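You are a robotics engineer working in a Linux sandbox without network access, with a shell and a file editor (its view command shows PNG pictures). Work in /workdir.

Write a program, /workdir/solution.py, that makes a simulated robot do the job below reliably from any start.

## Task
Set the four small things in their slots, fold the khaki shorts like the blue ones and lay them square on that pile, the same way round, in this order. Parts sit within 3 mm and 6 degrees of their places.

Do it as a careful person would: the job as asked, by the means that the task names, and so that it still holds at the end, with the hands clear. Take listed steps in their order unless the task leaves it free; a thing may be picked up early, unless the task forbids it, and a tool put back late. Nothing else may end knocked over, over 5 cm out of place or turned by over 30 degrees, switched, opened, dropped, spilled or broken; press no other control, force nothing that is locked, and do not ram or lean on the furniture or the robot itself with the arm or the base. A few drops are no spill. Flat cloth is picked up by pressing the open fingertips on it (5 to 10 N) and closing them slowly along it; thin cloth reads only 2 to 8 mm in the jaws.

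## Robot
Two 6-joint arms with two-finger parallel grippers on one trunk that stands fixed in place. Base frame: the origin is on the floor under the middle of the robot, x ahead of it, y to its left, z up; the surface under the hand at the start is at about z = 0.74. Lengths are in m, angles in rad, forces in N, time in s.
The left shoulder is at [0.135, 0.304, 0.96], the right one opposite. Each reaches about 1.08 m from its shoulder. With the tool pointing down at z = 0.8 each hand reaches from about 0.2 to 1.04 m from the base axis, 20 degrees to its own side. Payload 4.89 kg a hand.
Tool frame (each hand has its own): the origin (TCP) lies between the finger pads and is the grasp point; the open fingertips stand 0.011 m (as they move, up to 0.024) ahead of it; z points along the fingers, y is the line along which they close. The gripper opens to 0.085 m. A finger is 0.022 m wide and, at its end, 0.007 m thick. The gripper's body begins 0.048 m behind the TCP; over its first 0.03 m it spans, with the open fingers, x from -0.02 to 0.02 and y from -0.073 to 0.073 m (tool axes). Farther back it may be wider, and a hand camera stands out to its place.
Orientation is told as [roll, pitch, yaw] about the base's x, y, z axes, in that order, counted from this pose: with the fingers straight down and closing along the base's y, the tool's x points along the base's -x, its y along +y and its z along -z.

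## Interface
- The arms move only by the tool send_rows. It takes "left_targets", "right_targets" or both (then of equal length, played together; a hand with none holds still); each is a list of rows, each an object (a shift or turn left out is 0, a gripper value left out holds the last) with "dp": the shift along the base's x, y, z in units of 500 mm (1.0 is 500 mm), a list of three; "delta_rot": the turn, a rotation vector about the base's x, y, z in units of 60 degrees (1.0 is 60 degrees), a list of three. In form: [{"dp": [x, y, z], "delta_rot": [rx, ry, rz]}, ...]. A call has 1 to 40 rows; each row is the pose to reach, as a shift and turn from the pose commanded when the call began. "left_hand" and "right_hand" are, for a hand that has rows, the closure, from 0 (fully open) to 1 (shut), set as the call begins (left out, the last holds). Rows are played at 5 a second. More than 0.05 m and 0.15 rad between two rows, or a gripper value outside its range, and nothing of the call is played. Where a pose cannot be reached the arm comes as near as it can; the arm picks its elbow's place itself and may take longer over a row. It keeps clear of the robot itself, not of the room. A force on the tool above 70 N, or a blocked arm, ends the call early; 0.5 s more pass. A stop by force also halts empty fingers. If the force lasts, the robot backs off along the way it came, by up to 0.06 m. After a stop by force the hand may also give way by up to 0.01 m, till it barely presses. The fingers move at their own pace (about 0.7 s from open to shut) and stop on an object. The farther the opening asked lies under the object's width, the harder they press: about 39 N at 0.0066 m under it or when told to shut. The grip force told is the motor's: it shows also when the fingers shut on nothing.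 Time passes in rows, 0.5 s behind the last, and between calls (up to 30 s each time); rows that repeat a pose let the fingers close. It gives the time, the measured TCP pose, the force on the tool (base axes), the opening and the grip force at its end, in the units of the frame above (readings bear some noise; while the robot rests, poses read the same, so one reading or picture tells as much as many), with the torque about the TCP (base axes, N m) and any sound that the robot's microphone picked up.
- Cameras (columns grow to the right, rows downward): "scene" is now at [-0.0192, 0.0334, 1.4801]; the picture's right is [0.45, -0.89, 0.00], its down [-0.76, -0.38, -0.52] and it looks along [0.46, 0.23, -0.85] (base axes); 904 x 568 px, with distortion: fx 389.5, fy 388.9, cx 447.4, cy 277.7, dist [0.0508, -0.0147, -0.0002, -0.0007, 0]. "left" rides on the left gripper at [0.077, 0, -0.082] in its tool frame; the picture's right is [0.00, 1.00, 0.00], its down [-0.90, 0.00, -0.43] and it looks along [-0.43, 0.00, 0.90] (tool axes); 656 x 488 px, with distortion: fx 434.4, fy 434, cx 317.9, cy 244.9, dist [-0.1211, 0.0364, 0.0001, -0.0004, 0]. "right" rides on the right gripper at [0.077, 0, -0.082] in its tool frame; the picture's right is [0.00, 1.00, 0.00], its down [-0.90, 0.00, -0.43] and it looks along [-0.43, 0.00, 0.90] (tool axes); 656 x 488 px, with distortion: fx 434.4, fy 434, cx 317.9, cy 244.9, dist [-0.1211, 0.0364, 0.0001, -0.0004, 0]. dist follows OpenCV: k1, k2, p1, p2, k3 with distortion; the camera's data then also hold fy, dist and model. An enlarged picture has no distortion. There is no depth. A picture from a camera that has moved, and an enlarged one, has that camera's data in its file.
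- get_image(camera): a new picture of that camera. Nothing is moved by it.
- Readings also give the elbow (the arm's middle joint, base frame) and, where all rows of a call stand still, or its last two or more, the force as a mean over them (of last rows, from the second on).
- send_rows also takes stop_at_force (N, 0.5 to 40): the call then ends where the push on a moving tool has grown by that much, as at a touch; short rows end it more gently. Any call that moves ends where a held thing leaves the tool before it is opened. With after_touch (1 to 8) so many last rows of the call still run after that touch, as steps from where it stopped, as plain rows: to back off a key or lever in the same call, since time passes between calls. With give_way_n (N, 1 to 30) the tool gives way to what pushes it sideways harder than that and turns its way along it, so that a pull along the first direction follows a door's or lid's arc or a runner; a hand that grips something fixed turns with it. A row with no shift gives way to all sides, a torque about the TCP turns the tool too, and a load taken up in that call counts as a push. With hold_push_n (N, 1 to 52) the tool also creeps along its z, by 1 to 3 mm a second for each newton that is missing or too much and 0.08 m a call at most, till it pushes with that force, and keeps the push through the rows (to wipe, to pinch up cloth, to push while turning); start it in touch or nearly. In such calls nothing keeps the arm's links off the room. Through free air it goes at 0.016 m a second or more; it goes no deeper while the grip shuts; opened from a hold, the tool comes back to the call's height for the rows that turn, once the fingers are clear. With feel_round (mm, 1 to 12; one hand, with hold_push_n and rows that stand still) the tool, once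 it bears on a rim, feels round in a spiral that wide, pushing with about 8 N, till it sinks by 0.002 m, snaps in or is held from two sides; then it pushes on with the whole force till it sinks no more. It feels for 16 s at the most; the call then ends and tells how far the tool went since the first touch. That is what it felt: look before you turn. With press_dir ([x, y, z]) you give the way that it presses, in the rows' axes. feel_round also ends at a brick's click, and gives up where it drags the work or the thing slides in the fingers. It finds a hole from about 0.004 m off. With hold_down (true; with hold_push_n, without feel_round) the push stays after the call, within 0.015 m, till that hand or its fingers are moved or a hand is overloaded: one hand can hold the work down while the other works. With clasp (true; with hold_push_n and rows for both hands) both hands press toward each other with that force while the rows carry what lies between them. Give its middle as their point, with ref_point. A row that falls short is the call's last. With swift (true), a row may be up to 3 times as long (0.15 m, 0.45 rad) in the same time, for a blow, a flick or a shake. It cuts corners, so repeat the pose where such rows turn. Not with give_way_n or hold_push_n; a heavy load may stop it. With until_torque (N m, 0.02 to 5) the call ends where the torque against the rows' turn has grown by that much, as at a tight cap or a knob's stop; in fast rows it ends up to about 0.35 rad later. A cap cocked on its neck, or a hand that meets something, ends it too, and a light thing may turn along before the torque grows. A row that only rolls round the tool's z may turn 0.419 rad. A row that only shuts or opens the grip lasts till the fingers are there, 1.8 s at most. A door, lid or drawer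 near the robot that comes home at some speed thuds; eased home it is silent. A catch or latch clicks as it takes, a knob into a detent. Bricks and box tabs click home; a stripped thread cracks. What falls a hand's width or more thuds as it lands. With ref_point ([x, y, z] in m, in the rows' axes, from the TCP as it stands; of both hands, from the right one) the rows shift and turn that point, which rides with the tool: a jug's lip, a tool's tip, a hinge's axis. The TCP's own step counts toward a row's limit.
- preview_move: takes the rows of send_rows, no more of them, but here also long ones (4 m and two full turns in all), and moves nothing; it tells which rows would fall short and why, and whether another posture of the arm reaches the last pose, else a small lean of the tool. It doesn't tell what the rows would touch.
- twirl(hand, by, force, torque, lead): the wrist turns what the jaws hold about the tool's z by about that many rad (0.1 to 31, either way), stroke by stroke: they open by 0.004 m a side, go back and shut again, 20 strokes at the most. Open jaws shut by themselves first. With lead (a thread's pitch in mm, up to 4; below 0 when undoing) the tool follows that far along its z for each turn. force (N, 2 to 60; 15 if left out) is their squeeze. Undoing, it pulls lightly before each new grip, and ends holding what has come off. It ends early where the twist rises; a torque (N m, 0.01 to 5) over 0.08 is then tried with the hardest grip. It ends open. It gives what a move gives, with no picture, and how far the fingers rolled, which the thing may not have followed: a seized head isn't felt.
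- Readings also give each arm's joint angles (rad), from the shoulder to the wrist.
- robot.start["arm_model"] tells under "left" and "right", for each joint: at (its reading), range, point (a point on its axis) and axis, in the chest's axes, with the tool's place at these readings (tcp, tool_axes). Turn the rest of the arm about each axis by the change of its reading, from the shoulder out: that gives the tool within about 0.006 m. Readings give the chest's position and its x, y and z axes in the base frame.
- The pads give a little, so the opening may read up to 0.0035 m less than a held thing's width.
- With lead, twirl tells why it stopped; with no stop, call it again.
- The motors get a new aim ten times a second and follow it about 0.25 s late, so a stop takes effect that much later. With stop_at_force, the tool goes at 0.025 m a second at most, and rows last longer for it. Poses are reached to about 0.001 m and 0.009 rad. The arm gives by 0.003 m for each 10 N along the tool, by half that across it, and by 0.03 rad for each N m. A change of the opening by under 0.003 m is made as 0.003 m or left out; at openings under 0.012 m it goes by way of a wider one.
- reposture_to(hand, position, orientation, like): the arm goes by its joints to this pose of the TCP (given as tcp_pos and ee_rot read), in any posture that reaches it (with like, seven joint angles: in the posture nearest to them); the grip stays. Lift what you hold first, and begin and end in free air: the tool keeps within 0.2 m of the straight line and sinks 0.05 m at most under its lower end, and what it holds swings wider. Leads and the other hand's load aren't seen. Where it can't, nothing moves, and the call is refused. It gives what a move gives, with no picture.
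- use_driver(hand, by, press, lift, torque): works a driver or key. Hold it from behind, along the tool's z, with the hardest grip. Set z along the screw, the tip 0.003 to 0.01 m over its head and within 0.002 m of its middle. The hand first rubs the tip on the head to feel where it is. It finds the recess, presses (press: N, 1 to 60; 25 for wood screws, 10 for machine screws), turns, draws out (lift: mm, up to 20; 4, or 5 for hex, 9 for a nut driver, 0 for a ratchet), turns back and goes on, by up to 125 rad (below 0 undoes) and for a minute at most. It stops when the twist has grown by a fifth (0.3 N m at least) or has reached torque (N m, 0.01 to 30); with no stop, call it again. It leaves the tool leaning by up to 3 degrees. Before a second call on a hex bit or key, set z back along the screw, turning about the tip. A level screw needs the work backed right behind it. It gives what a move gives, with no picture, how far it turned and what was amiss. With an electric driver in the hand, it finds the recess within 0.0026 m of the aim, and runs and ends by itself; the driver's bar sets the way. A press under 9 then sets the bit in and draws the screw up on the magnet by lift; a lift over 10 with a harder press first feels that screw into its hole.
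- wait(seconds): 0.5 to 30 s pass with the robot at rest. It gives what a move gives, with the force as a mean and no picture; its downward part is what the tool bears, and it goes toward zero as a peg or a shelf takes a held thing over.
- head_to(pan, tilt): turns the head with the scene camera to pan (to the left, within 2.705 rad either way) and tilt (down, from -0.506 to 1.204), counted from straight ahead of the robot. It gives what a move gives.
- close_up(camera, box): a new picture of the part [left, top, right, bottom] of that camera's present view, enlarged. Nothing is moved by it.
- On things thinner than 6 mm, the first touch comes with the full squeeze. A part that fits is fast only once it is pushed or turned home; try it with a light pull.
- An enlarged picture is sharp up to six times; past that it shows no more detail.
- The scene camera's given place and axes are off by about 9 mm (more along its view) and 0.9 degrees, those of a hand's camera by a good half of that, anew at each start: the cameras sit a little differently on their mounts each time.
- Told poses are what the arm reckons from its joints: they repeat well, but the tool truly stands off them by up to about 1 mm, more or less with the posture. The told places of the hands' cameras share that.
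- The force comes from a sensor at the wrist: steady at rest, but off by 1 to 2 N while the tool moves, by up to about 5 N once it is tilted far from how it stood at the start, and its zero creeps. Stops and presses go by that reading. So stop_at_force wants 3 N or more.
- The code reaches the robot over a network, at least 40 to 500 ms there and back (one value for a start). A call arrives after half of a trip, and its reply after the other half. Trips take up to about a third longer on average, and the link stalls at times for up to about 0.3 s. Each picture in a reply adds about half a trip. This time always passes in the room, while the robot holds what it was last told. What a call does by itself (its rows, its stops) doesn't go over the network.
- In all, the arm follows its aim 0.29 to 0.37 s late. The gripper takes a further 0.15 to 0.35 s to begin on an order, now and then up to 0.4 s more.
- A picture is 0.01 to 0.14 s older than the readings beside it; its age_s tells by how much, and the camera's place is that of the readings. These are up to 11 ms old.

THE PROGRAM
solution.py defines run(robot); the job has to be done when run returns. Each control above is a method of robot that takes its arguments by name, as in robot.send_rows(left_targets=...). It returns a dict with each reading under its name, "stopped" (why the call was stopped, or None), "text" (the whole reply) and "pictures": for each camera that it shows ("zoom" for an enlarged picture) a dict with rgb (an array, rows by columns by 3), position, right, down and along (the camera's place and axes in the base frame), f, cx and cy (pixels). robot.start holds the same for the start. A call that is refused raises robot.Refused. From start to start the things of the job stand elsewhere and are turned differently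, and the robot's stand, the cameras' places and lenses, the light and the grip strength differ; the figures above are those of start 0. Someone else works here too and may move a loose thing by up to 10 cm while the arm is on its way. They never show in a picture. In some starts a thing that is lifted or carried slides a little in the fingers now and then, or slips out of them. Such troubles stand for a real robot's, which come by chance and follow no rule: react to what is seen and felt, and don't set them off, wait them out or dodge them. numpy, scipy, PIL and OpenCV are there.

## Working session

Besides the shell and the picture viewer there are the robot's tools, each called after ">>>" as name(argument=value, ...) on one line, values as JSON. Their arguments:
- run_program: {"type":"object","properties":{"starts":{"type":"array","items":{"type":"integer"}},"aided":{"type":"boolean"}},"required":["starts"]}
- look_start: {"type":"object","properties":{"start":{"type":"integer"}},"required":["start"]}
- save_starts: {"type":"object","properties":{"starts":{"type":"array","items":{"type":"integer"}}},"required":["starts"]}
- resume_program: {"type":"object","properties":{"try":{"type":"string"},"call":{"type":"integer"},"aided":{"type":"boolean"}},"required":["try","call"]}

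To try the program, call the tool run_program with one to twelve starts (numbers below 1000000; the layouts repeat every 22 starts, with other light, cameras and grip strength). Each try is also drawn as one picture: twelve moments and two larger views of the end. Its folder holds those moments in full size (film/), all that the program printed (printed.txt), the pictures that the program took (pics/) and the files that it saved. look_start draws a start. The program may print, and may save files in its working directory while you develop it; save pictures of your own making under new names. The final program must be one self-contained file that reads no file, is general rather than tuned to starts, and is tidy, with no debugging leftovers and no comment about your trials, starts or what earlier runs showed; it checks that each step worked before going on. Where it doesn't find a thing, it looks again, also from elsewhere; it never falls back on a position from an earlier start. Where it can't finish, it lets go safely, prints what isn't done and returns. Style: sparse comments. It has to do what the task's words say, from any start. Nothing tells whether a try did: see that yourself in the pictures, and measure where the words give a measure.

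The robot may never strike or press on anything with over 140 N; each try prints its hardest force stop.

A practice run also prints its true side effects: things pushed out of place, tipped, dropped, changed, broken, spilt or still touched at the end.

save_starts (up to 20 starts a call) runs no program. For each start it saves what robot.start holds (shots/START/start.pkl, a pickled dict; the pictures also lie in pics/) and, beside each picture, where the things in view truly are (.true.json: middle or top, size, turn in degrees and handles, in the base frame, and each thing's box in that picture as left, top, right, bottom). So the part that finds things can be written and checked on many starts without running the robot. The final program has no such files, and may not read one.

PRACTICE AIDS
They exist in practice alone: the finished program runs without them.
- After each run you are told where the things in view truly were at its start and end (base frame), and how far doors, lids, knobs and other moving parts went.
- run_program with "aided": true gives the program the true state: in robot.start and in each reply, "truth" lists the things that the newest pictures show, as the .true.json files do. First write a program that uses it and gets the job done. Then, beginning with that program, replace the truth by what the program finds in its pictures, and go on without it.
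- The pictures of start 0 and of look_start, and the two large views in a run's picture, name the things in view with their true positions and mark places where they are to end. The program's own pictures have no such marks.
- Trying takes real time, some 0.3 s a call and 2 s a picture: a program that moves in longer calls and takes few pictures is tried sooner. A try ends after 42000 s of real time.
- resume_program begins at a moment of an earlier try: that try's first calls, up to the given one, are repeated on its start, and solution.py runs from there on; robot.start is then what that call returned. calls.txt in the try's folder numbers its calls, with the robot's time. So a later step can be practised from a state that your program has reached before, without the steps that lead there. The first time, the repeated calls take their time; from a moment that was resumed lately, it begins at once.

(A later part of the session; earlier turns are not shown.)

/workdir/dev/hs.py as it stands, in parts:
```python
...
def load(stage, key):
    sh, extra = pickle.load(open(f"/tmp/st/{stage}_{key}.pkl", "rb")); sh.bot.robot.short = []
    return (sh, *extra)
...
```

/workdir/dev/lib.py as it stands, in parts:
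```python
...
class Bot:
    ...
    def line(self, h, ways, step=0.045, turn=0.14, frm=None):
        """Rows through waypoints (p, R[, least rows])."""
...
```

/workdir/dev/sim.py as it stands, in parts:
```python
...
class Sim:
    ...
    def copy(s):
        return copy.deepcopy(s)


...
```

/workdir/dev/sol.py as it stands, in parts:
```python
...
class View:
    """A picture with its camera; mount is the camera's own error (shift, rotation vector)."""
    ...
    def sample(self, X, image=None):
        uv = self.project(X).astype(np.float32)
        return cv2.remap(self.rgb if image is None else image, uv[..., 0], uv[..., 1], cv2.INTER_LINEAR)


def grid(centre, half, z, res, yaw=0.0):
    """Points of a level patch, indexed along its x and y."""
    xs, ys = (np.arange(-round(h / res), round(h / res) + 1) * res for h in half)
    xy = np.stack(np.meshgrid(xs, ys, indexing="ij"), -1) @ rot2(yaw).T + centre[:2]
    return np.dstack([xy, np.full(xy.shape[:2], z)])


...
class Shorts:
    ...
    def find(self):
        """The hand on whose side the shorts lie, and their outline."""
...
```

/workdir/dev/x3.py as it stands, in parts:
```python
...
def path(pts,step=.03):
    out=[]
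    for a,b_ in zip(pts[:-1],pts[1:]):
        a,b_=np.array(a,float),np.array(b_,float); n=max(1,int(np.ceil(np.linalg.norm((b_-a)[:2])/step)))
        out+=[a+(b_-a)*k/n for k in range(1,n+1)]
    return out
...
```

View /workdir/pics/m.png

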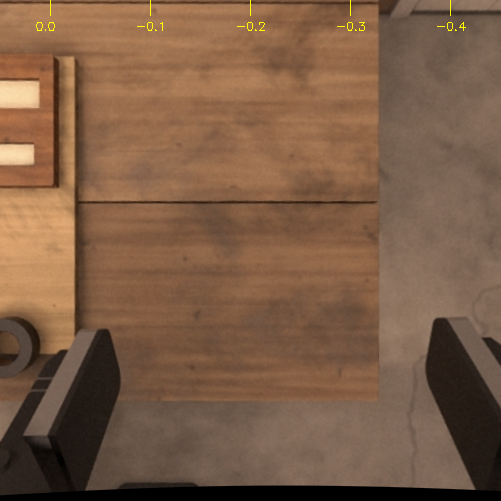

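```bash
cd /workdir && python3 - <<'E'
import sys; sys.path.insert(0,"dev")
import json,cv2,numpy as np
from pk import find
import sol
ims=[]
for run,s,spec,mid in (("015","160","pack:-1:0",(.495,.08)),("018","154","pack:-1:0",(.395,.03))):
    f,p=find(run,s,spec)
    d=json.load(open(f.replace(".png",".json")))
    d["rgb"]=cv2.imread(f); v=sol.View(d,np.array(p["mount"]))
    X=sol.grid(np.array(mid)+[.4,.2],(.35,.35),.74,.001); im=v.sample(X)[::-1,::-1].copy()
    for k in range(1,8):
        r=int((.75-k*.1)*1000); cv2.line(im,(0,r),(700,r),(0,255,255),1); cv2.putText(im,f"{k*.1:.1f}",(5,r-3),0,.4,(0,255,255))
    ims.append(im)
cv2.imwrite("pics/m.png",cv2.resize(np.hstack(ims),None,fx=.8,fy=.8))
E
```

```text
(no output)
```

View /workdir/pics/m.png

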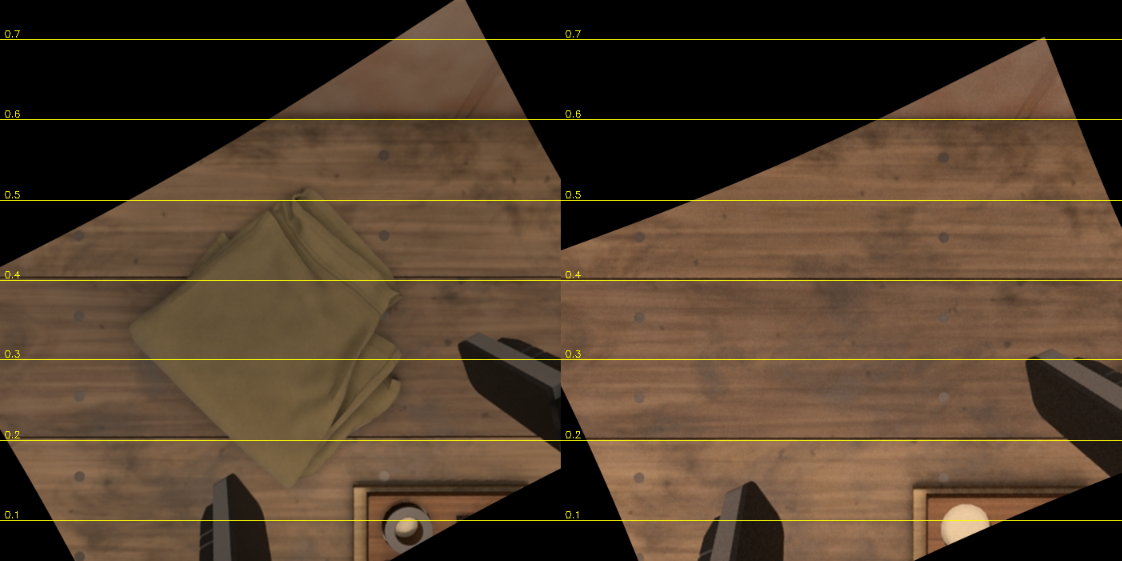

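```bash
cd /workdir; wc -l src/*.py; cat src/f_shorts.py
```

```text
  214 src/a_core.py
   79 src/b_vision.py
  180 src/c_partsee.py
  252 src/d_parts.py
  126 src/e_clothsee.py
  496 src/f_shorts.py
   24 src/m_dev1.py
   57 src/m_ghost.py
    4 src/m_none.py
   10 src/m_parts.py
   43 src/m_prev.py
   26 src/z_dev.py
 1511 total


# ---------------------------------------------------------------- the shorts

# heading of the folded shorts' diagonal toward the corner where the crease meets the centre fold
DIAGONAL = 2.31


def level(h, p, roll=0.0, tilt=1.57):
    """A pose with the fingers pointing forward and inward."""
    return np.array(p, float), aim(-0.7 * SIDE[h], tilt, SIDE[h] * roll)


def beside(h):
    return level(h, [0.52, 0.26 * SIDE[h], 1.08], 0, 1.3)


def tip_at(h, p, R):
    """A pose that puts the shut fingers' tips at a point, leaned as far as the arm needs."""
    return nearest(h, p - 0.024 * leaned(h, p, R)[:, 2], R, 0.812)


def across(v):
    return np.array([-v[1], v[0]])


def tow(start, first, goal, last):
    """A way, within the left arm's reach, for a corner that draws a sheet behind it like a trailer, and the sheet's headings.

    It has to suit a limp sheet and a stiff one alike, so it turns early and ends nearly straight."""
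    def way(p):
        courses, step = np.interp(np.linspace(0, 1, 24), np.linspace(0, 1, 7), p[1:]), p[0] / 24
        headings = [np.full(2, first)]
        for course in courses:
            hitch = course - headings[-1]
            headings.append(headings[-1] + step * np.sin(hitch) / np.interp(abs(hitch), [0.1, 0.5], [1, V["limp"]]) / V["lengths"])
        return start + step * np.cumsum(np.c_[np.cos(courses), np.sin(courses)], 0), np.array(headings[1:]), courses

    def misfit(p):
        places, headings, courses = way(p)
        beyond = np.linalg.norm(places - SHOULDER["left"][:2], axis=1) - 1.08
        return np.r_[1000 * (places[-1] - goal), 50 * (headings[-1] - last), np.linspace(0.6, 1.5, 24) * (courses - headings.mean(1)), 0.5 * np.diff(p[1:]), 300 * np.maximum(beyond, 0)]
    places, headings, _ = way(least_squares(misfit, np.r_[np.linalg.norm(goal - start), np.full(7, heading(goal - start))], max_nfev=30).x)
    return np.vstack([start, places]), np.r_[first, headings.mean(1)]


class Shorts:
    """Opens the heap out in the air, halves it on the bench, folds it by laying it down and draws it onto the pile."""

    def __init__(self, bot, kit):
        self.bot, self.kit = bot, kit
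        self.middle = kit.world([-0.078, 0], BOARD)[:2]
        self.front = kit.world([kit.edge, 0], 0)[0]
        self.board = np.array([kit.world([x, y], z) for x in (-0.233, 0.077) for y in (-0.12, 0.12) for z in (TABLE, RIM + 0.01)])
        self.top = np.array([np.clip(self.front + 0.07, 0.62, 0.73), 0, 1.64])
        self.pile = self.rolls = self.apart = None
        self.drop = 0.435
        self.last = self.middle + [0, 0.45]

    # -- looking

    def overhead(self, h, xy, height, swivels=(0, 1.3, -1.3, 2.4, -2.4)):
        b = self.bot
        now = posture(h, *b.pose[h])[2]
        poses = [eye(h, at(xy, TABLE), height, swivel, 0) for swivel in swivels]
        cost = lambda pose: np.arccos(min(1, -(pose[1] @ LENS_AXES[:, 2])[2])) + 0.07 * abs(posture(h, *pose)[2] - now) + (not reaches(h, *pose))
        b.go(h, min(poses, key=cost), grip=0.085, **FAST)
        return b.look(h)

    def cloth(self, view, low=TABLE + 0.003, high=TABLE + 0.012):
        return Patch(view, biggest(khaki(view, self.board)), low, high)

    def find_pile(self):
        for offset in ((0.05, 0.88), (0.05, 0.5), (0.1, 1.25), (0.4, 0.85), (0.05, 0.1)):
            xy = self.middle + offset
            for _ in range(3):
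                view = self.overhead("left", xy, 0.5)
                patch = Patch(view, biggest(blue(view)), TABLE + 0.004, PILE_TOP)
                if patch.area < 0.01:
                    break
                place, error = patch.fit(np.arange(8) * np.pi / 4)
                trace(self.bot, "pile", place, error, patch.area, patch.whole)  # dev
                if error < 0.009 and abs(patch.area - 0.068) < 0.012 and np.linalg.norm(patch.middle - xy) < 0.12:
                    self.pile = np.array([*place[:2], heading(rot2(place[2])[:, 0])])
                    return
                xy = patch.middle
        raise Trouble("the blue pile wasn't found")

    def find(self):
        """The hand on whose side the shorts lie, and their outline."""
        b = self.bot
        for xy in [self.last] + [self.middle + offset for offset in ((-0.05, -0.28), (0, 0.45), (0.05, 0.88), (0.1, 0), (0.4, 0.45))]:
            for _ in range(3):
                h = "left" if xy[1] > self.middle[1] - 0.1 else "right"
                if np.linalg.norm(b.pose[OTHER[h]][0] - parked(OTHER[h])[0]) > 0.01:
                    b.go(OTHER[h], parked(OTHER[h]), grip=0.085, **FAST)
                patch = self.cloth(self.overhead(h, xy, 0.48), TABLE + 0.003, TABLE + 0.03)
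                if patch.area < 0.008:
                    break
                if np.linalg.norm(patch.middle - xy) < 0.1:
                    return h, patch
                xy = patch.middle
        raise Trouble("the khaki shorts weren't found")

    # -- gripping

    def holds(self, h, least=0.0008):
        return least < self.bot.width(h) < 0.02

    def check(self, *hands):
        if not all(map(self.holds, hands)):
            raise Trouble("the cloth isn't in the fingers")

    def bring(self, *stops, **options):
        """A move of hands that hold the cloth."""
        stopped = self.bot.move(*stops, **options)
        if stopped:
            raise Trouble(stopped)
        self.check(*stops[0].keys() - {"rows"})

    def pinch(self, h, xy, R, width, z=TABLE):
        b = self.bot
        p = at(xy, z) - fingertip(width) * R[:, 2]
        b.go(h, (p + 0.07 * UP, R), (p + 0.03 * UP, R), grip=width, rest=1, **FAST)
        b.go(h, (p - 0.008 * UP, R), stop_at_force=4)
        trace(b, "touch", h); peek(b, h)  # dev
        b.go(h, b.pose[h], grip=0, rows=3, hold_push_n=8, press_dir=[0, 0, -1])
        trace(b, "pinch", h)  # dev
        self.last = np.array(xy)
        self.check(h)

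    def let_go(self, *hands, width=0.04, rise=0.0):
        b = self.bot
        b.move({**{h: b.pose[h] for h in hands}, "rows": 4}, {h: b.shifted(h, rise * UP - 0.07 * b.pose[h][1][:, 2]) for h in hands}, grip={h: width for h in hands}, step=0.03)

    def stroke_off(self, way, *hands, height=0.011):
        """Lets go, and strokes the pinched edge flat with the trailing finger."""
        b, width, stops = self.bot, 0.06, [{}, {}, {}]
        for h in hands:
            p, R = b.pose[h]
            end, R = nearest(h, at(p[:2] + V["stroke"] * way, TABLE + 0.06), R)
            tips = np.array([[x, y, fingertip(width)] for x in (-0.011, 0.011) for y in (-width / 2, width / 2)]) @ R.T
            z = TABLE + height - tips[:, 2].min()
            for stop, q in zip(stops, (at(p, z), at(end, z), at(end, z + 0.06))):
                stop[h] = q, R
        b.move({**{h: b.pose[h] for h in hands}, "rows": 4}, {**stops[0], "rows": 2}, {**stops[1], "rows": 5}, stops[2], grip={h: width for h in hands})

    def hoist(self, h):
        """Takes the cloth straight up, then to the middle, where the other hand can get at it."""
        b = self.bot
        p, R = b.pose[h]
        stops = [{h: nearest(h, at([max(p[0], self.front + 0.08), p[1]], 1.3), R, 0.78), "rows": 7}] if p[2] < 1.2 else []
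        self.bring(*stops, {h: level(h, self.top, 1.57), "rows": 14}, **FAST)
        b.go(OTHER[h], beside(OTHER[h]), grip=0.085, **FAST)
        trace(b, "hoisted", h)  # dev

    def withdraw(self, h):
        if np.linalg.norm(self.bot.pose[h][0] - parked(h)[0]) > 0.01:
            self.let_go(h, width=0.085, rise=0.05)
            self.bot.go(h, parked(h), **FAST)

    def regain(self):
        """Returns a hand that has the cloth, with the other one free."""
        holder = next(filter(self.holds, HANDS), None)
        for h in HANDS:
            if h != holder:
                self.withdraw(h)
        return holder or self.pick_up()

    def pick_up(self):
        b = self.bot
        h, patch = self.find()
        inside = grid(patch.middle, (0.2, 0.2), 0, 0.015)[..., :2].reshape(-1, 2)
        far = np.linalg.norm(inside - SHOULDER[h][:2], axis=1)
        over_board = box_distance(inside - self.middle, np.array([0.145, 0.11])) < 0.04
        depth = -polygon_distance(inside, patch.ring[::3])
        xy = inside[(np.minimum(depth, 0.06) - 0.1 * np.linalg.norm(inside - patch.middle, axis=1) - np.maximum(far - 0.95, 0) * 0.5 - 0.05 * over_board).argmax()]
        R = pitched(h, at(xy, 0.81), aim(heading(xy - SHOULDER[h][:2])))
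        on_pile = self.pile is not None and polygon_distance((xy - self.pile[:2]) @ rot2(self.pile[2]), FOLDED) < 0.03
        trace(b, "found", h, xy, patch.area, patch.middle)  # dev
        if patch.area < 0.055 and not on_pile:
            b.go(h, (at(xy, TABLE + 0.19), R), (at(xy, TABLE + 0.085), R), **FAST)
            b.jaw(h, 0, rest=1)
            trace(b, "grabbed", h)  # dev
        if not self.holds(h):
            self.pinch(h, xy, R, 0.06, RIM + 0.02 if on_pile or box_distance(xy - self.middle, np.array([0.145, 0.11])) < 0.04 else TABLE + 0.008)
        return h

    # -- in the air

    def silhouette(self, x):
        """The hanging cloth as the head sees it, on an upright plane: a mask indexed by y and z, and its points."""
        view = self.bot.look("scene")
        X = np.stack(np.meshgrid(x, np.arange(-0.4, 0.401, 0.005), np.arange(0.85, 1.5, 0.005), indexing="ij"), -1)[0]
        return biggest(view.sample(X, khaki(view, self.board)), (abs(X[..., 1]) < 0.2) & (X[..., 2] > 1.15)) > 0, X

    def take_tip(self, h):
        """Takes the lowest corner of the cloth that hangs from the other hand."""
        b, axis = self.bot, self.top + [0.015, -0.01 * SIDE[OTHER[h]], 0]
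        mask, X = self.silhouette(axis[0])
        if mask.sum() < 100:
            raise Trouble("no cloth hangs from the hand")
        height = max(0.97, X[mask][:, 2].min() + 0.02)
        for attempt in range(5):
            groups = []
            for azimuth in (1.3, 0.45):
                R = aim(-SIDE[h] * azimuth, 1.13)
                b.go(h, (at(axis, height) - R @ (LENS + 0.3 * LENS_AXES[:, 2]), R), grip=0.085, **FAST)
                groups.append([(view, khaki(view, self.board)) for view in [b.look(h) for _ in range(3)]])
            tip = hanging_tip(groups, axis, height, 0.028)
            trace(b, "tip", h, tip, height)  # dev
            if tip is None:
                height = max(0.95, height + (-0.08, 0.16)[attempt % 2])
                continue
            for tilt in (1.57, 1.43, 1.3):
                R, under = level(h, tip, 0, tilt)[1], tip - 0.062 * UP
                way = [(under - 0.11 * R[:, 2], R), (under, R), (tip, R)]
                if "short" not in b.preview(h, *way):
                    break
            b.move({h: way[0]}, {h: way[1]}, {h: way[2], "rows": 3}, **FAST)
            b.jaw(h, 0, rest=1)
            trace(b, "took", h, tilt); peek(b, h)  # dev
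            if self.holds(h, 0.0014):
                return
            b.move({h: way[2], "rows": 2}, {h: way[1]}, {h: way[0]}, grip={h: 0.085}, rows=2, **FAST)
            self.check(OTHER[h])
            height = tip[2]
        raise Trouble("the hanging corner couldn't be caught")

    def wheel(self, upper, lower, sweep, length, middle, ends):
        """Swings the two hands about their middle, the upper one out to its own side."""
        b = self.bot
        (p, R), (q, Q) = b.pose[upper], b.pose[lower]
        start, stops = np.linalg.norm(p - q), []
        for s in np.arange(1, 15) / 14:
            arm = (start + (length - start) * min(1, 2.5 * s) - 0.03 * np.sin(np.pi * s)) / 2 * np.array([0, SIDE[upper] * np.sin(sweep * s), np.cos(sweep * s)])
            arm += (1 - s) * (p - q - start * UP) / 2
            centre = (1 - s) * (p + q) / 2 + s * middle
            stops.append({upper: (centre + arm, blend(R, ends[upper], s)), lower: (centre - arm, blend(Q, ends[lower], s))})
        self.bring(*stops, **FAST)

    def swap(self, upper):
        """Brings the lower hand to the top; the upper one lets go at the bottom."""
        b, lower = self.bot, OTHER[upper]
        length = min(0.42, 0.9 * np.linalg.norm(b.pose[upper][0] - b.pose[lower][0]))
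        middle = self.top - length / 2 * np.array([0, 0.24 * SIDE[lower], 0.97])
        self.wheel(upper, lower, 2.9, length, middle, {upper: level(upper, middle, 0, 0.9)[1], lower: level(lower, middle, 1.57)[1]})
        away = b.shifted(upper, [0, 0.05 * SIDE[upper], 0] - 0.14 * b.pose[upper][1][:, 2])
        b.move({upper: b.pose[upper], "rows": 4}, {upper: away, "rows": 3}, {upper: beside(upper)}, grip={upper: 0.085}, **FAST)
        trace(b, "swapped", lower)  # dev
        self.check(lower)

    def spread(self, upper):
        """Holds the cloth out between the hands. Returns None if it hangs evenly from both hems, else the hand to keep it."""
        b, lower = self.bot, OTHER[upper]
        length = np.linalg.norm(b.pose[upper][0] - b.pose[lower][0])
        middle = self.top - [0.04, 0, 0.09]
        self.wheel(upper, lower, np.pi / 2, min(0.62, length - 0.025), middle, {h: aim(0, 0.9, 1.57 * SIDE[h]) for h in HANDS})
        mask, X = self.silhouette(middle[0])
        if mask.sum() < 100:
            raise Trouble("no cloth hangs from the hands")
        P = X[mask]
        bottom = P[P[:, 2] < P[:, 2].min() + 0.07]
        side, drop = bottom[:, 1].mean(), middle[2] - bottom[:, 2].mean() + 0.03
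        trace(b, "spread", length, np.ptp(bottom[:, 1]), side, drop)  # dev
        if np.ptp(bottom[:, 1]) > 0.27 and abs(side) < 0.075 and drop > 0.36:
            self.drop = np.clip(drop, 0.41, 0.46)
            return None
        return "right" if side > 0 else "left"

    def take_hems(self, holder):
        """Goes from lowest corner to lowest corner till each hand has the outer corner of a hem."""
        b = self.bot
        self.hoist(holder)
        for attempt in range(6):
            self.take_tip(OTHER[holder])
            if attempt in (0, 3) or np.linalg.norm(b.pose["left"][0] - b.pose["right"][0]) < 0.58:
                self.swap(holder)
                holder = OTHER[holder]
                continue
            holder = self.spread(holder)
            if holder is None:
                return
            other = OTHER[holder]
            b.move({holder: level(holder, self.top + [0, 0.05 * SIDE[holder], 0], 1.57), other: level(other, self.top + [-0.04, 0.25 * SIDE[other], -0.39], 0, 0.9)}, rows=10, **FAST)
            self.let_go(other, width=0.085)
            b.move({holder: level(holder, self.top, 1.57), other: beside(other)}, rows=7, **FAST)
            self.check(holder)
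        raise Trouble("the hems weren't found")

    # -- on the bench

    def lay_out(self):
        """Drags the shorts out flat beside the board, the waistband toward the robot and within the right arm's reach."""
        b = self.bot
        x = max(self.front + 0.06, min(0.54, 0.62 - 0.8 * self.middle[1]))
        y = np.clip(np.sqrt(max(0, 0.915 ** 2 - (x - 0.055) ** 2)) - 0.236, self.middle[1] + 0.34, self.middle[1] + 0.41)
        start, span = max(x - 0.19, self.front + 0.015, 0.325), b.pose["left"][0][1] - b.pose["right"][0][1]

        def both(height):
            lying = self.drop - height
            tilt = np.interp(lying, [0, 0.17], [0.25 * (start > 0.38), 1.0])
            axes = {"left": aim(0, tilt, 1.2), "right": aim(0.5 * tilt, tilt, 0.5 * tilt - 1.57)}
            middle = np.array([np.interp(lying, [0, 0.17, 0.24, 0.38], [start, x + 0.225, x + 0.31, x + 0.37]), np.interp(lying, [0.17, 0.33], [y, self.middle[1] + 0.41]), TABLE + height])
            poses = {}
            for h in HANDS:
                p = middle + [0, SIDE[h] * (span - np.interp(height, [0.06, 0.2], [0.04, 0])) / 2, 0]
                while posture(h, p, leaned(h, p, axes[h]))[0] > 0.803 and p[0] > 0.3:
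                    p[0] -= 0.008
                poses[h] = p, leaned(h, p, axes[h])
            return poses
        self.bring({**both(self.drop + 0.06), "rows": 14}, rest=3, **FAST)
        self.last = np.array([x + 0.07, y])
        b.move(*map(both, np.linspace(self.drop, 0.06, 12)), step=0.04)
        self.let_go(*HANDS, width=0.06, rise=0.08)
        b.go("right", (at([0.45, y - 0.5], 1.05), aim(0.6, 0.6)), **FAST)
        trace(b, "laid", x, y)  # dev

    def halve(self):
        """Lays the waistband's left end on its right one. Returns the doubled band's folded end and open end."""
        b, h = self.bot, "left"
        for _ in range(2):
            patch = self.cloth(self.overhead(h, self.last, 0.48, [-heading(self.last - SHOULDER[h][:2])]), TABLE + 0.002, TABLE + 0.005)
            left, right, error = patch.waistband(0) if patch.area > 0.05 else (None, None, 1)
            trace(b, "waistband", left, right, error, patch.area)  # dev
            if left is not None and right is not None:
                break
            self.last = self.last + [0.08, 0]
        if left is None or right is None or error > 0.014 or not 0.33 < np.linalg.norm(right - left) < 0.4:
            raise Trouble("the waistband doesn't lie flat")
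        u = unit(right - left)
        v = across(u)
        start, end = left + 0.033 * v, right - V["short"] * u + (0.033 + V["back"]) * v
        self.pinch(h, start, aim(heading(v)), 0.044)
        radius = np.linalg.norm(end - start) / 2
        arc = lambda t: at(start + (end - start) * (1 - np.cos(t)) / 2 + 0.51 * radius * np.sin(t) * v, TABLE + 0.029 + 0.6 * radius * np.sin(t) + 0.012 * t / np.pi)
        self.bring(*({h: (arc(t), aim(heading(v)))} for t in np.linspace(0, np.pi, 17)[1:]))
        trace(b, "halved"); peek(b, h)  # dev
        self.stroke_off(u, h, height=V["wipe"])
        middle = (left + right) / 2
        patch = self.cloth(self.overhead(h, middle + 0.1 * v + 0.09 * u, 0.38, [heading(v) - heading(middle - SHOULDER[h][:2])]), TABLE + 0.003, TABLE + 0.008)
        ends = [patch.corner(middle, u, v), patch.corner(right, -u, v)] if patch.area > 0.02 else [None]
        trace(b, "doubled", *ends, middle, right)  # dev
        if any(end is None for end in ends) or not 0.14 < np.linalg.norm(ends[1] - ends[0]) < 0.225:
            raise Trouble("the waistband isn't folded in half")
        return ends

    def take_pair(self, yaw, grips, width):
        """Pinches two corners from outside; a grip is a place, the way inward (from yaw) and the hand's roll."""
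        b = self.bot
        b.go("left", nearest("left", at(grips["left"][0] + rot2(yaw) @ [0, 0.12], 1.0), aim(yaw, 0, grips["left"][2] - grips["left"][1])), **FAST)
        for h in ("right", "left"):
            xy, inward, roll = grips[h]
            self.pinch(h, xy, pitched(h, at(xy, 0.83), aim(yaw + inward, 0.17, roll)), width)
            b.go(h, b.shifted(h, 0.01 * UP))
        self.rolls = {h: roll - inward for h, (_, inward, roll) in grips.items()}
        self.apart = np.linalg.norm((b.pose["left"][0] - b.pose["right"][0])[:2])

    def bar(self, p, yaw, tilt=0.0, sag=0.0):
        """Poses of both hands with an edge between them, the left one at p and the right one lower by the angle sag."""
        frame = spin(yaw) @ turn([sag, 0, 0])
        poses = {h: (p - frame[:, 1] * self.apart * (h == "right"), frame @ aim(0, tilt, self.rolls[h])) for h in HANDS}
        inward = max((nearest(h, q, R)[0] - q for h, (q, R) in poses.items()), key=np.linalg.norm)
        return {h: (q + inward, leaned(h, q + inward, R)) for h, (q, R) in poses.items()}

    def tauten(self, p, yaw, most):
        b = self.bot
        self.apart = min(self.apart + 0.025, most)
        b.move(self.bar(p, yaw), step=0.002, stop_at_force=4)
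        self.apart = np.linalg.norm(b.pose["left"][0] - b.pose["right"][0]) - V["slack"]
        self.check(*HANDS)

    def take_band(self, fold, ends):
        """Lifts the shorts by both ends of the doubled waistband."""
        b = self.bot
        u = unit(ends - fold)
        v = across(u)
        self.take_pair(heading(v), {"left": (fold + 0.018 * u + V["edge"] * v, 0, 1.57), "right": (ends - V["inset"] * u + V["edge"] * v, 0, -1.57)}, 0.048)
        top = np.array([max(self.front + 0.05, min(fold[0] + 0.1, 0.62)), min(fold[1], 0.36), 1.29])
        self.bring(self.bar(at((fold + top[:2]) / 2 + [0.05, 0], 1.05), heading(v) / 2), self.bar(top, 0), step=0.04)
        self.tauten(top, 0, 0.17)
        trace(b, "hanging", self.apart); peek(b, "scene")  # dev

    def fold(self):
        """Lays the legs down, then the waist back over them. Hanging, the flared legs swing toward the centre fold."""
        b = self.bot
        corner, yaw = self.middle + [0.315, 0.375], -0.785
        if np.linalg.norm(corner + rot2(yaw) @ [-0.11, -0.17] - SHOULDER["right"][:2]) > V["site"]:
            corner, yaw = np.array([max(0.5, self.front + 0.035), self.middle[1] - 0.145]), 0.0

        def stop(x, z, tilt=0.0):
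            share = np.clip((z - 0.27) / 0.1, 0, 1)
            return self.bar(at(corner + rot2(yaw) @ [x, -0.018 - z * V["skew"] * share], TABLE + z), yaw - V["skew"] * share, tilt, V["sag"] * share)
        self.bring({**stop(0.33, 0.55), "rows": 14}, rest=3, **FAST)
        trace(b, "over site", corner, yaw); peek(b, "scene")  # dev
        first = (b.pose["left"][0][:2] - corner) @ rot2(yaw)[:, 0]
        self.bring(*(stop(*way) for way in [*np.linspace((first, 0.55), (0.05, 0.375), 5)[1:], (-0.04, 0.315, -0.15), (-0.11, 0.26, -0.3)]), step=0.035)
        trace(b, "legs", first); peek(b, "scene")  # dev
        self.last = corner + rot2(yaw) @ [0.136, -0.15]
        self.bring(*(stop(*way) for way in ((0, 0.255), (0.11, 0.21), (0.195, 0.125), (V["end"], 0.045))), step=0.035)
        self.stroke_off(rot2(yaw)[:, 0], *HANDS, height=V["wipe2"])
        b.go("right", b.shifted("right", [-0.05, -0.1, 0.15]), parked("right"), grip=0.085, **FAST)
        return yaw

    def pack(self, yaw, low, high):
        """Outline, place and faults of the folded shorts."""
        patch = self.cloth(self.overhead("left", self.last, 0.46), low, high)
        if patch.area < 0.03:
            raise Trouble("the folded shorts weren't seen")
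        place, error = patch.fit([yaw])
        xy = patch.local(place)
        size = np.ptp(xy, axis=0) - np.ptp(FOLDED, axis=0)
        out = polygon_distance(xy, FOLDED)
        trace(self.bot, "pack", place, error, size, out.max(), out.min(), patch.area, patch.whole)  # dev
        return patch, place, max(abs(size).max(), out.max(), -0.6 * out.min())

    def ferry(self, grips, yaw):
        """Carries the folded shorts over the board, hanging from both ends of the crease; the left hand keeps its hold."""
        b = self.bot
        yaw = heading(across(grips["right"][0] - grips["left"][0]))
        self.take_pair(yaw, grips, 0.06)
        start = b.pose["left"][0][:2]
        top = at(start + rot2(yaw) @ [0.14, 0], TABLE + 0.36)
        self.bring(self.bar(at(start + rot2(yaw) @ [0.05, 0], TABLE + 0.17), yaw), self.bar(top, yaw), step=0.04)
        self.tauten(top, yaw, 0.26)
        trace(b, "pack up", self.apart); peek(b, "scene")  # dev
        yaw, y = V["land"], self.middle[1] + 0.3
        x = min(self.middle[0] + 0.12, SHOULDER["right"][0] + np.sqrt(1.04 ** 2 - (y - SHOULDER["right"][1]) ** 2))
        stop = lambda back, z: self.bar(at([x, y] + rot2(yaw) @ [back, self.apart], TABLE + z), yaw)
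        self.bring({**stop(0.31, 0.36), "rows": 14}, rest=3, **FAST)
        self.bring(*(stop(*way) for way in ((0.31, 0.3), (0.25, 0.255), (0.17, 0.195), (0.08, 0.125), (0, 0.055))), step=0.035)
        trace(b, "landed"); peek(b, "scene")  # dev
        self.let_go("right", rise=0.04)
        b.go("right", b.shifted("right", [-0.1, -0.2, 0.1]), parked("right"), grip=0.085, **FAST)
        return yaw

    def carry(self, patch, place):
        """Draws the folded shorts onto the pile by their thickest corner."""
        b, h, yaw = self.bot, "left", place[2]
        grips = {}
        for hand, corner in zip(HANDS, FOLDED[[0, -1]]):
            corner, out = place[:2] + rot2(yaw) @ corner, rot2(yaw + SIDE[hand] * DIAGONAL)[:, 0]
            grips[hand] = corner + (((patch.points - corner) @ out).max() - 0.02) * out, SIDE[hand] * (DIAGONAL - np.pi), -1.57 * SIDE[hand]
        if place[1] < self.middle[1]:
            yaw = self.ferry(grips, yaw)
        else:
            xy, inward, roll = grips[h]
            self.pinch(h, xy, pitched(h, at(xy, 0.83), aim(yaw + inward, 0.17, roll)), 0.06)
        start, last = b.pose[h][0] + 0.024 * b.pose[h][1][:, 2], self.pile[2] + DIAGONAL
        goal = self.pile[:2] + rot2(self.pile[2]) @ FOLDED[0] - V["pull"] * rot2(last)[:, 0]
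        places, headings = tow(start[:2], yaw + DIAGONAL, goal, last)
        heights = np.interp(np.linspace(0, 1, len(places)), [0, 0.15, 0.7, 1], [start[2], PILE_TOP + V["low"], PILE_TOP + V["low"], PILE_TOP + 0.02])
        tilts = 0.6 * np.clip((1.05 - np.linalg.norm(places - SHOULDER[h][:2], axis=1)) / 0.1, 0.15, 1)
        stops = [{h: tip_at(h, at(xy, z), aim(ahead + np.pi, tilt, -1.57))} for xy, z, ahead, tilt in zip(places, heights, headings, tilts)][1:]
        stops = watch(self, stops, headings)  # dev
        self.bring(*stops, step=0.04)
        trace(b, "drawn", goal, headings[-1] - last); peek(b, h)  # dev
        self.let_go(h, width=0.035, rise=0.03)
        self.last = self.pile[:2]

    def neat(self, slack):
        patch, place, fault = self.pack(self.pile[2], PILE_TOP + 0.002, PILE_TOP + 0.012)
        xy = patch.local(self.pile)
        edges = np.r_[xy.min(0) - FOLDED.min(0), xy.max(0) - FOLDED.max(0)]
        trace(self.bot, "edges", edges, place - self.pile)  # dev
        return fault < slack and abs(edges).max() < slack and abs(place[2] - self.pile[2]) < 5 * slack

    def put_down(self):
        """Sets what the hands hold down on the free part of the bench, and parks them."""
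        b = self.bot
        for h in ("right", "left"):
            p, R = b.pose[h]
            if self.holds(h) and not self.holds(OTHER[h]) and p[2] > 0.95:
                self.withdraw(OTHER[h])
                self.last = np.array([max(0.55, self.front + 0.17), self.middle[1] + (0.42 if h == "left" else -0.27)])
                b.go(h, nearest(h, at(p, max(p[2], 1.5)), R, 0.78), nearest(h, at(self.last, 1.5), aim(0, 0.9, SIDE[h]), 0.78), rows=7, rest=3, **FAST)
                b.go(h, nearest(h, at(self.last, 0.86), aim(0, 0.3, SIDE[h])), rows=12, **FAST)
            self.withdraw(h)

    def attempt(self, slack):
        self.bot.call("head_to", pan=0, tilt=0.35)
        self.take_hems(self.regain())
        self.lay_out()
        self.take_band(*self.halve())
        yaw = self.fold()
        self.find_pile()
        patch, place, fault = self.pack(yaw, TABLE + 0.004, TABLE + 0.014)
        if fault > slack + V["lenient"]:
            raise Trouble("the fold came out untidy")
        self.carry(patch, place)
        if not self.neat(slack):
            raise Trouble("the shorts don't lie neatly on the pile")


V = dict(short=0.02, back=-0.014, wipe=0.013, wipe2=0.015, stroke=0.06, inset=0.028, edge=0.018, slack=0.002, site=1.01, sag=0.2, skew=0.2, end=0.24, land=-0.85, pull=0.03, low=0.05,
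         limp=0.5, lengths=np.array([0.22, 0.32]), lenient=0.012)
```

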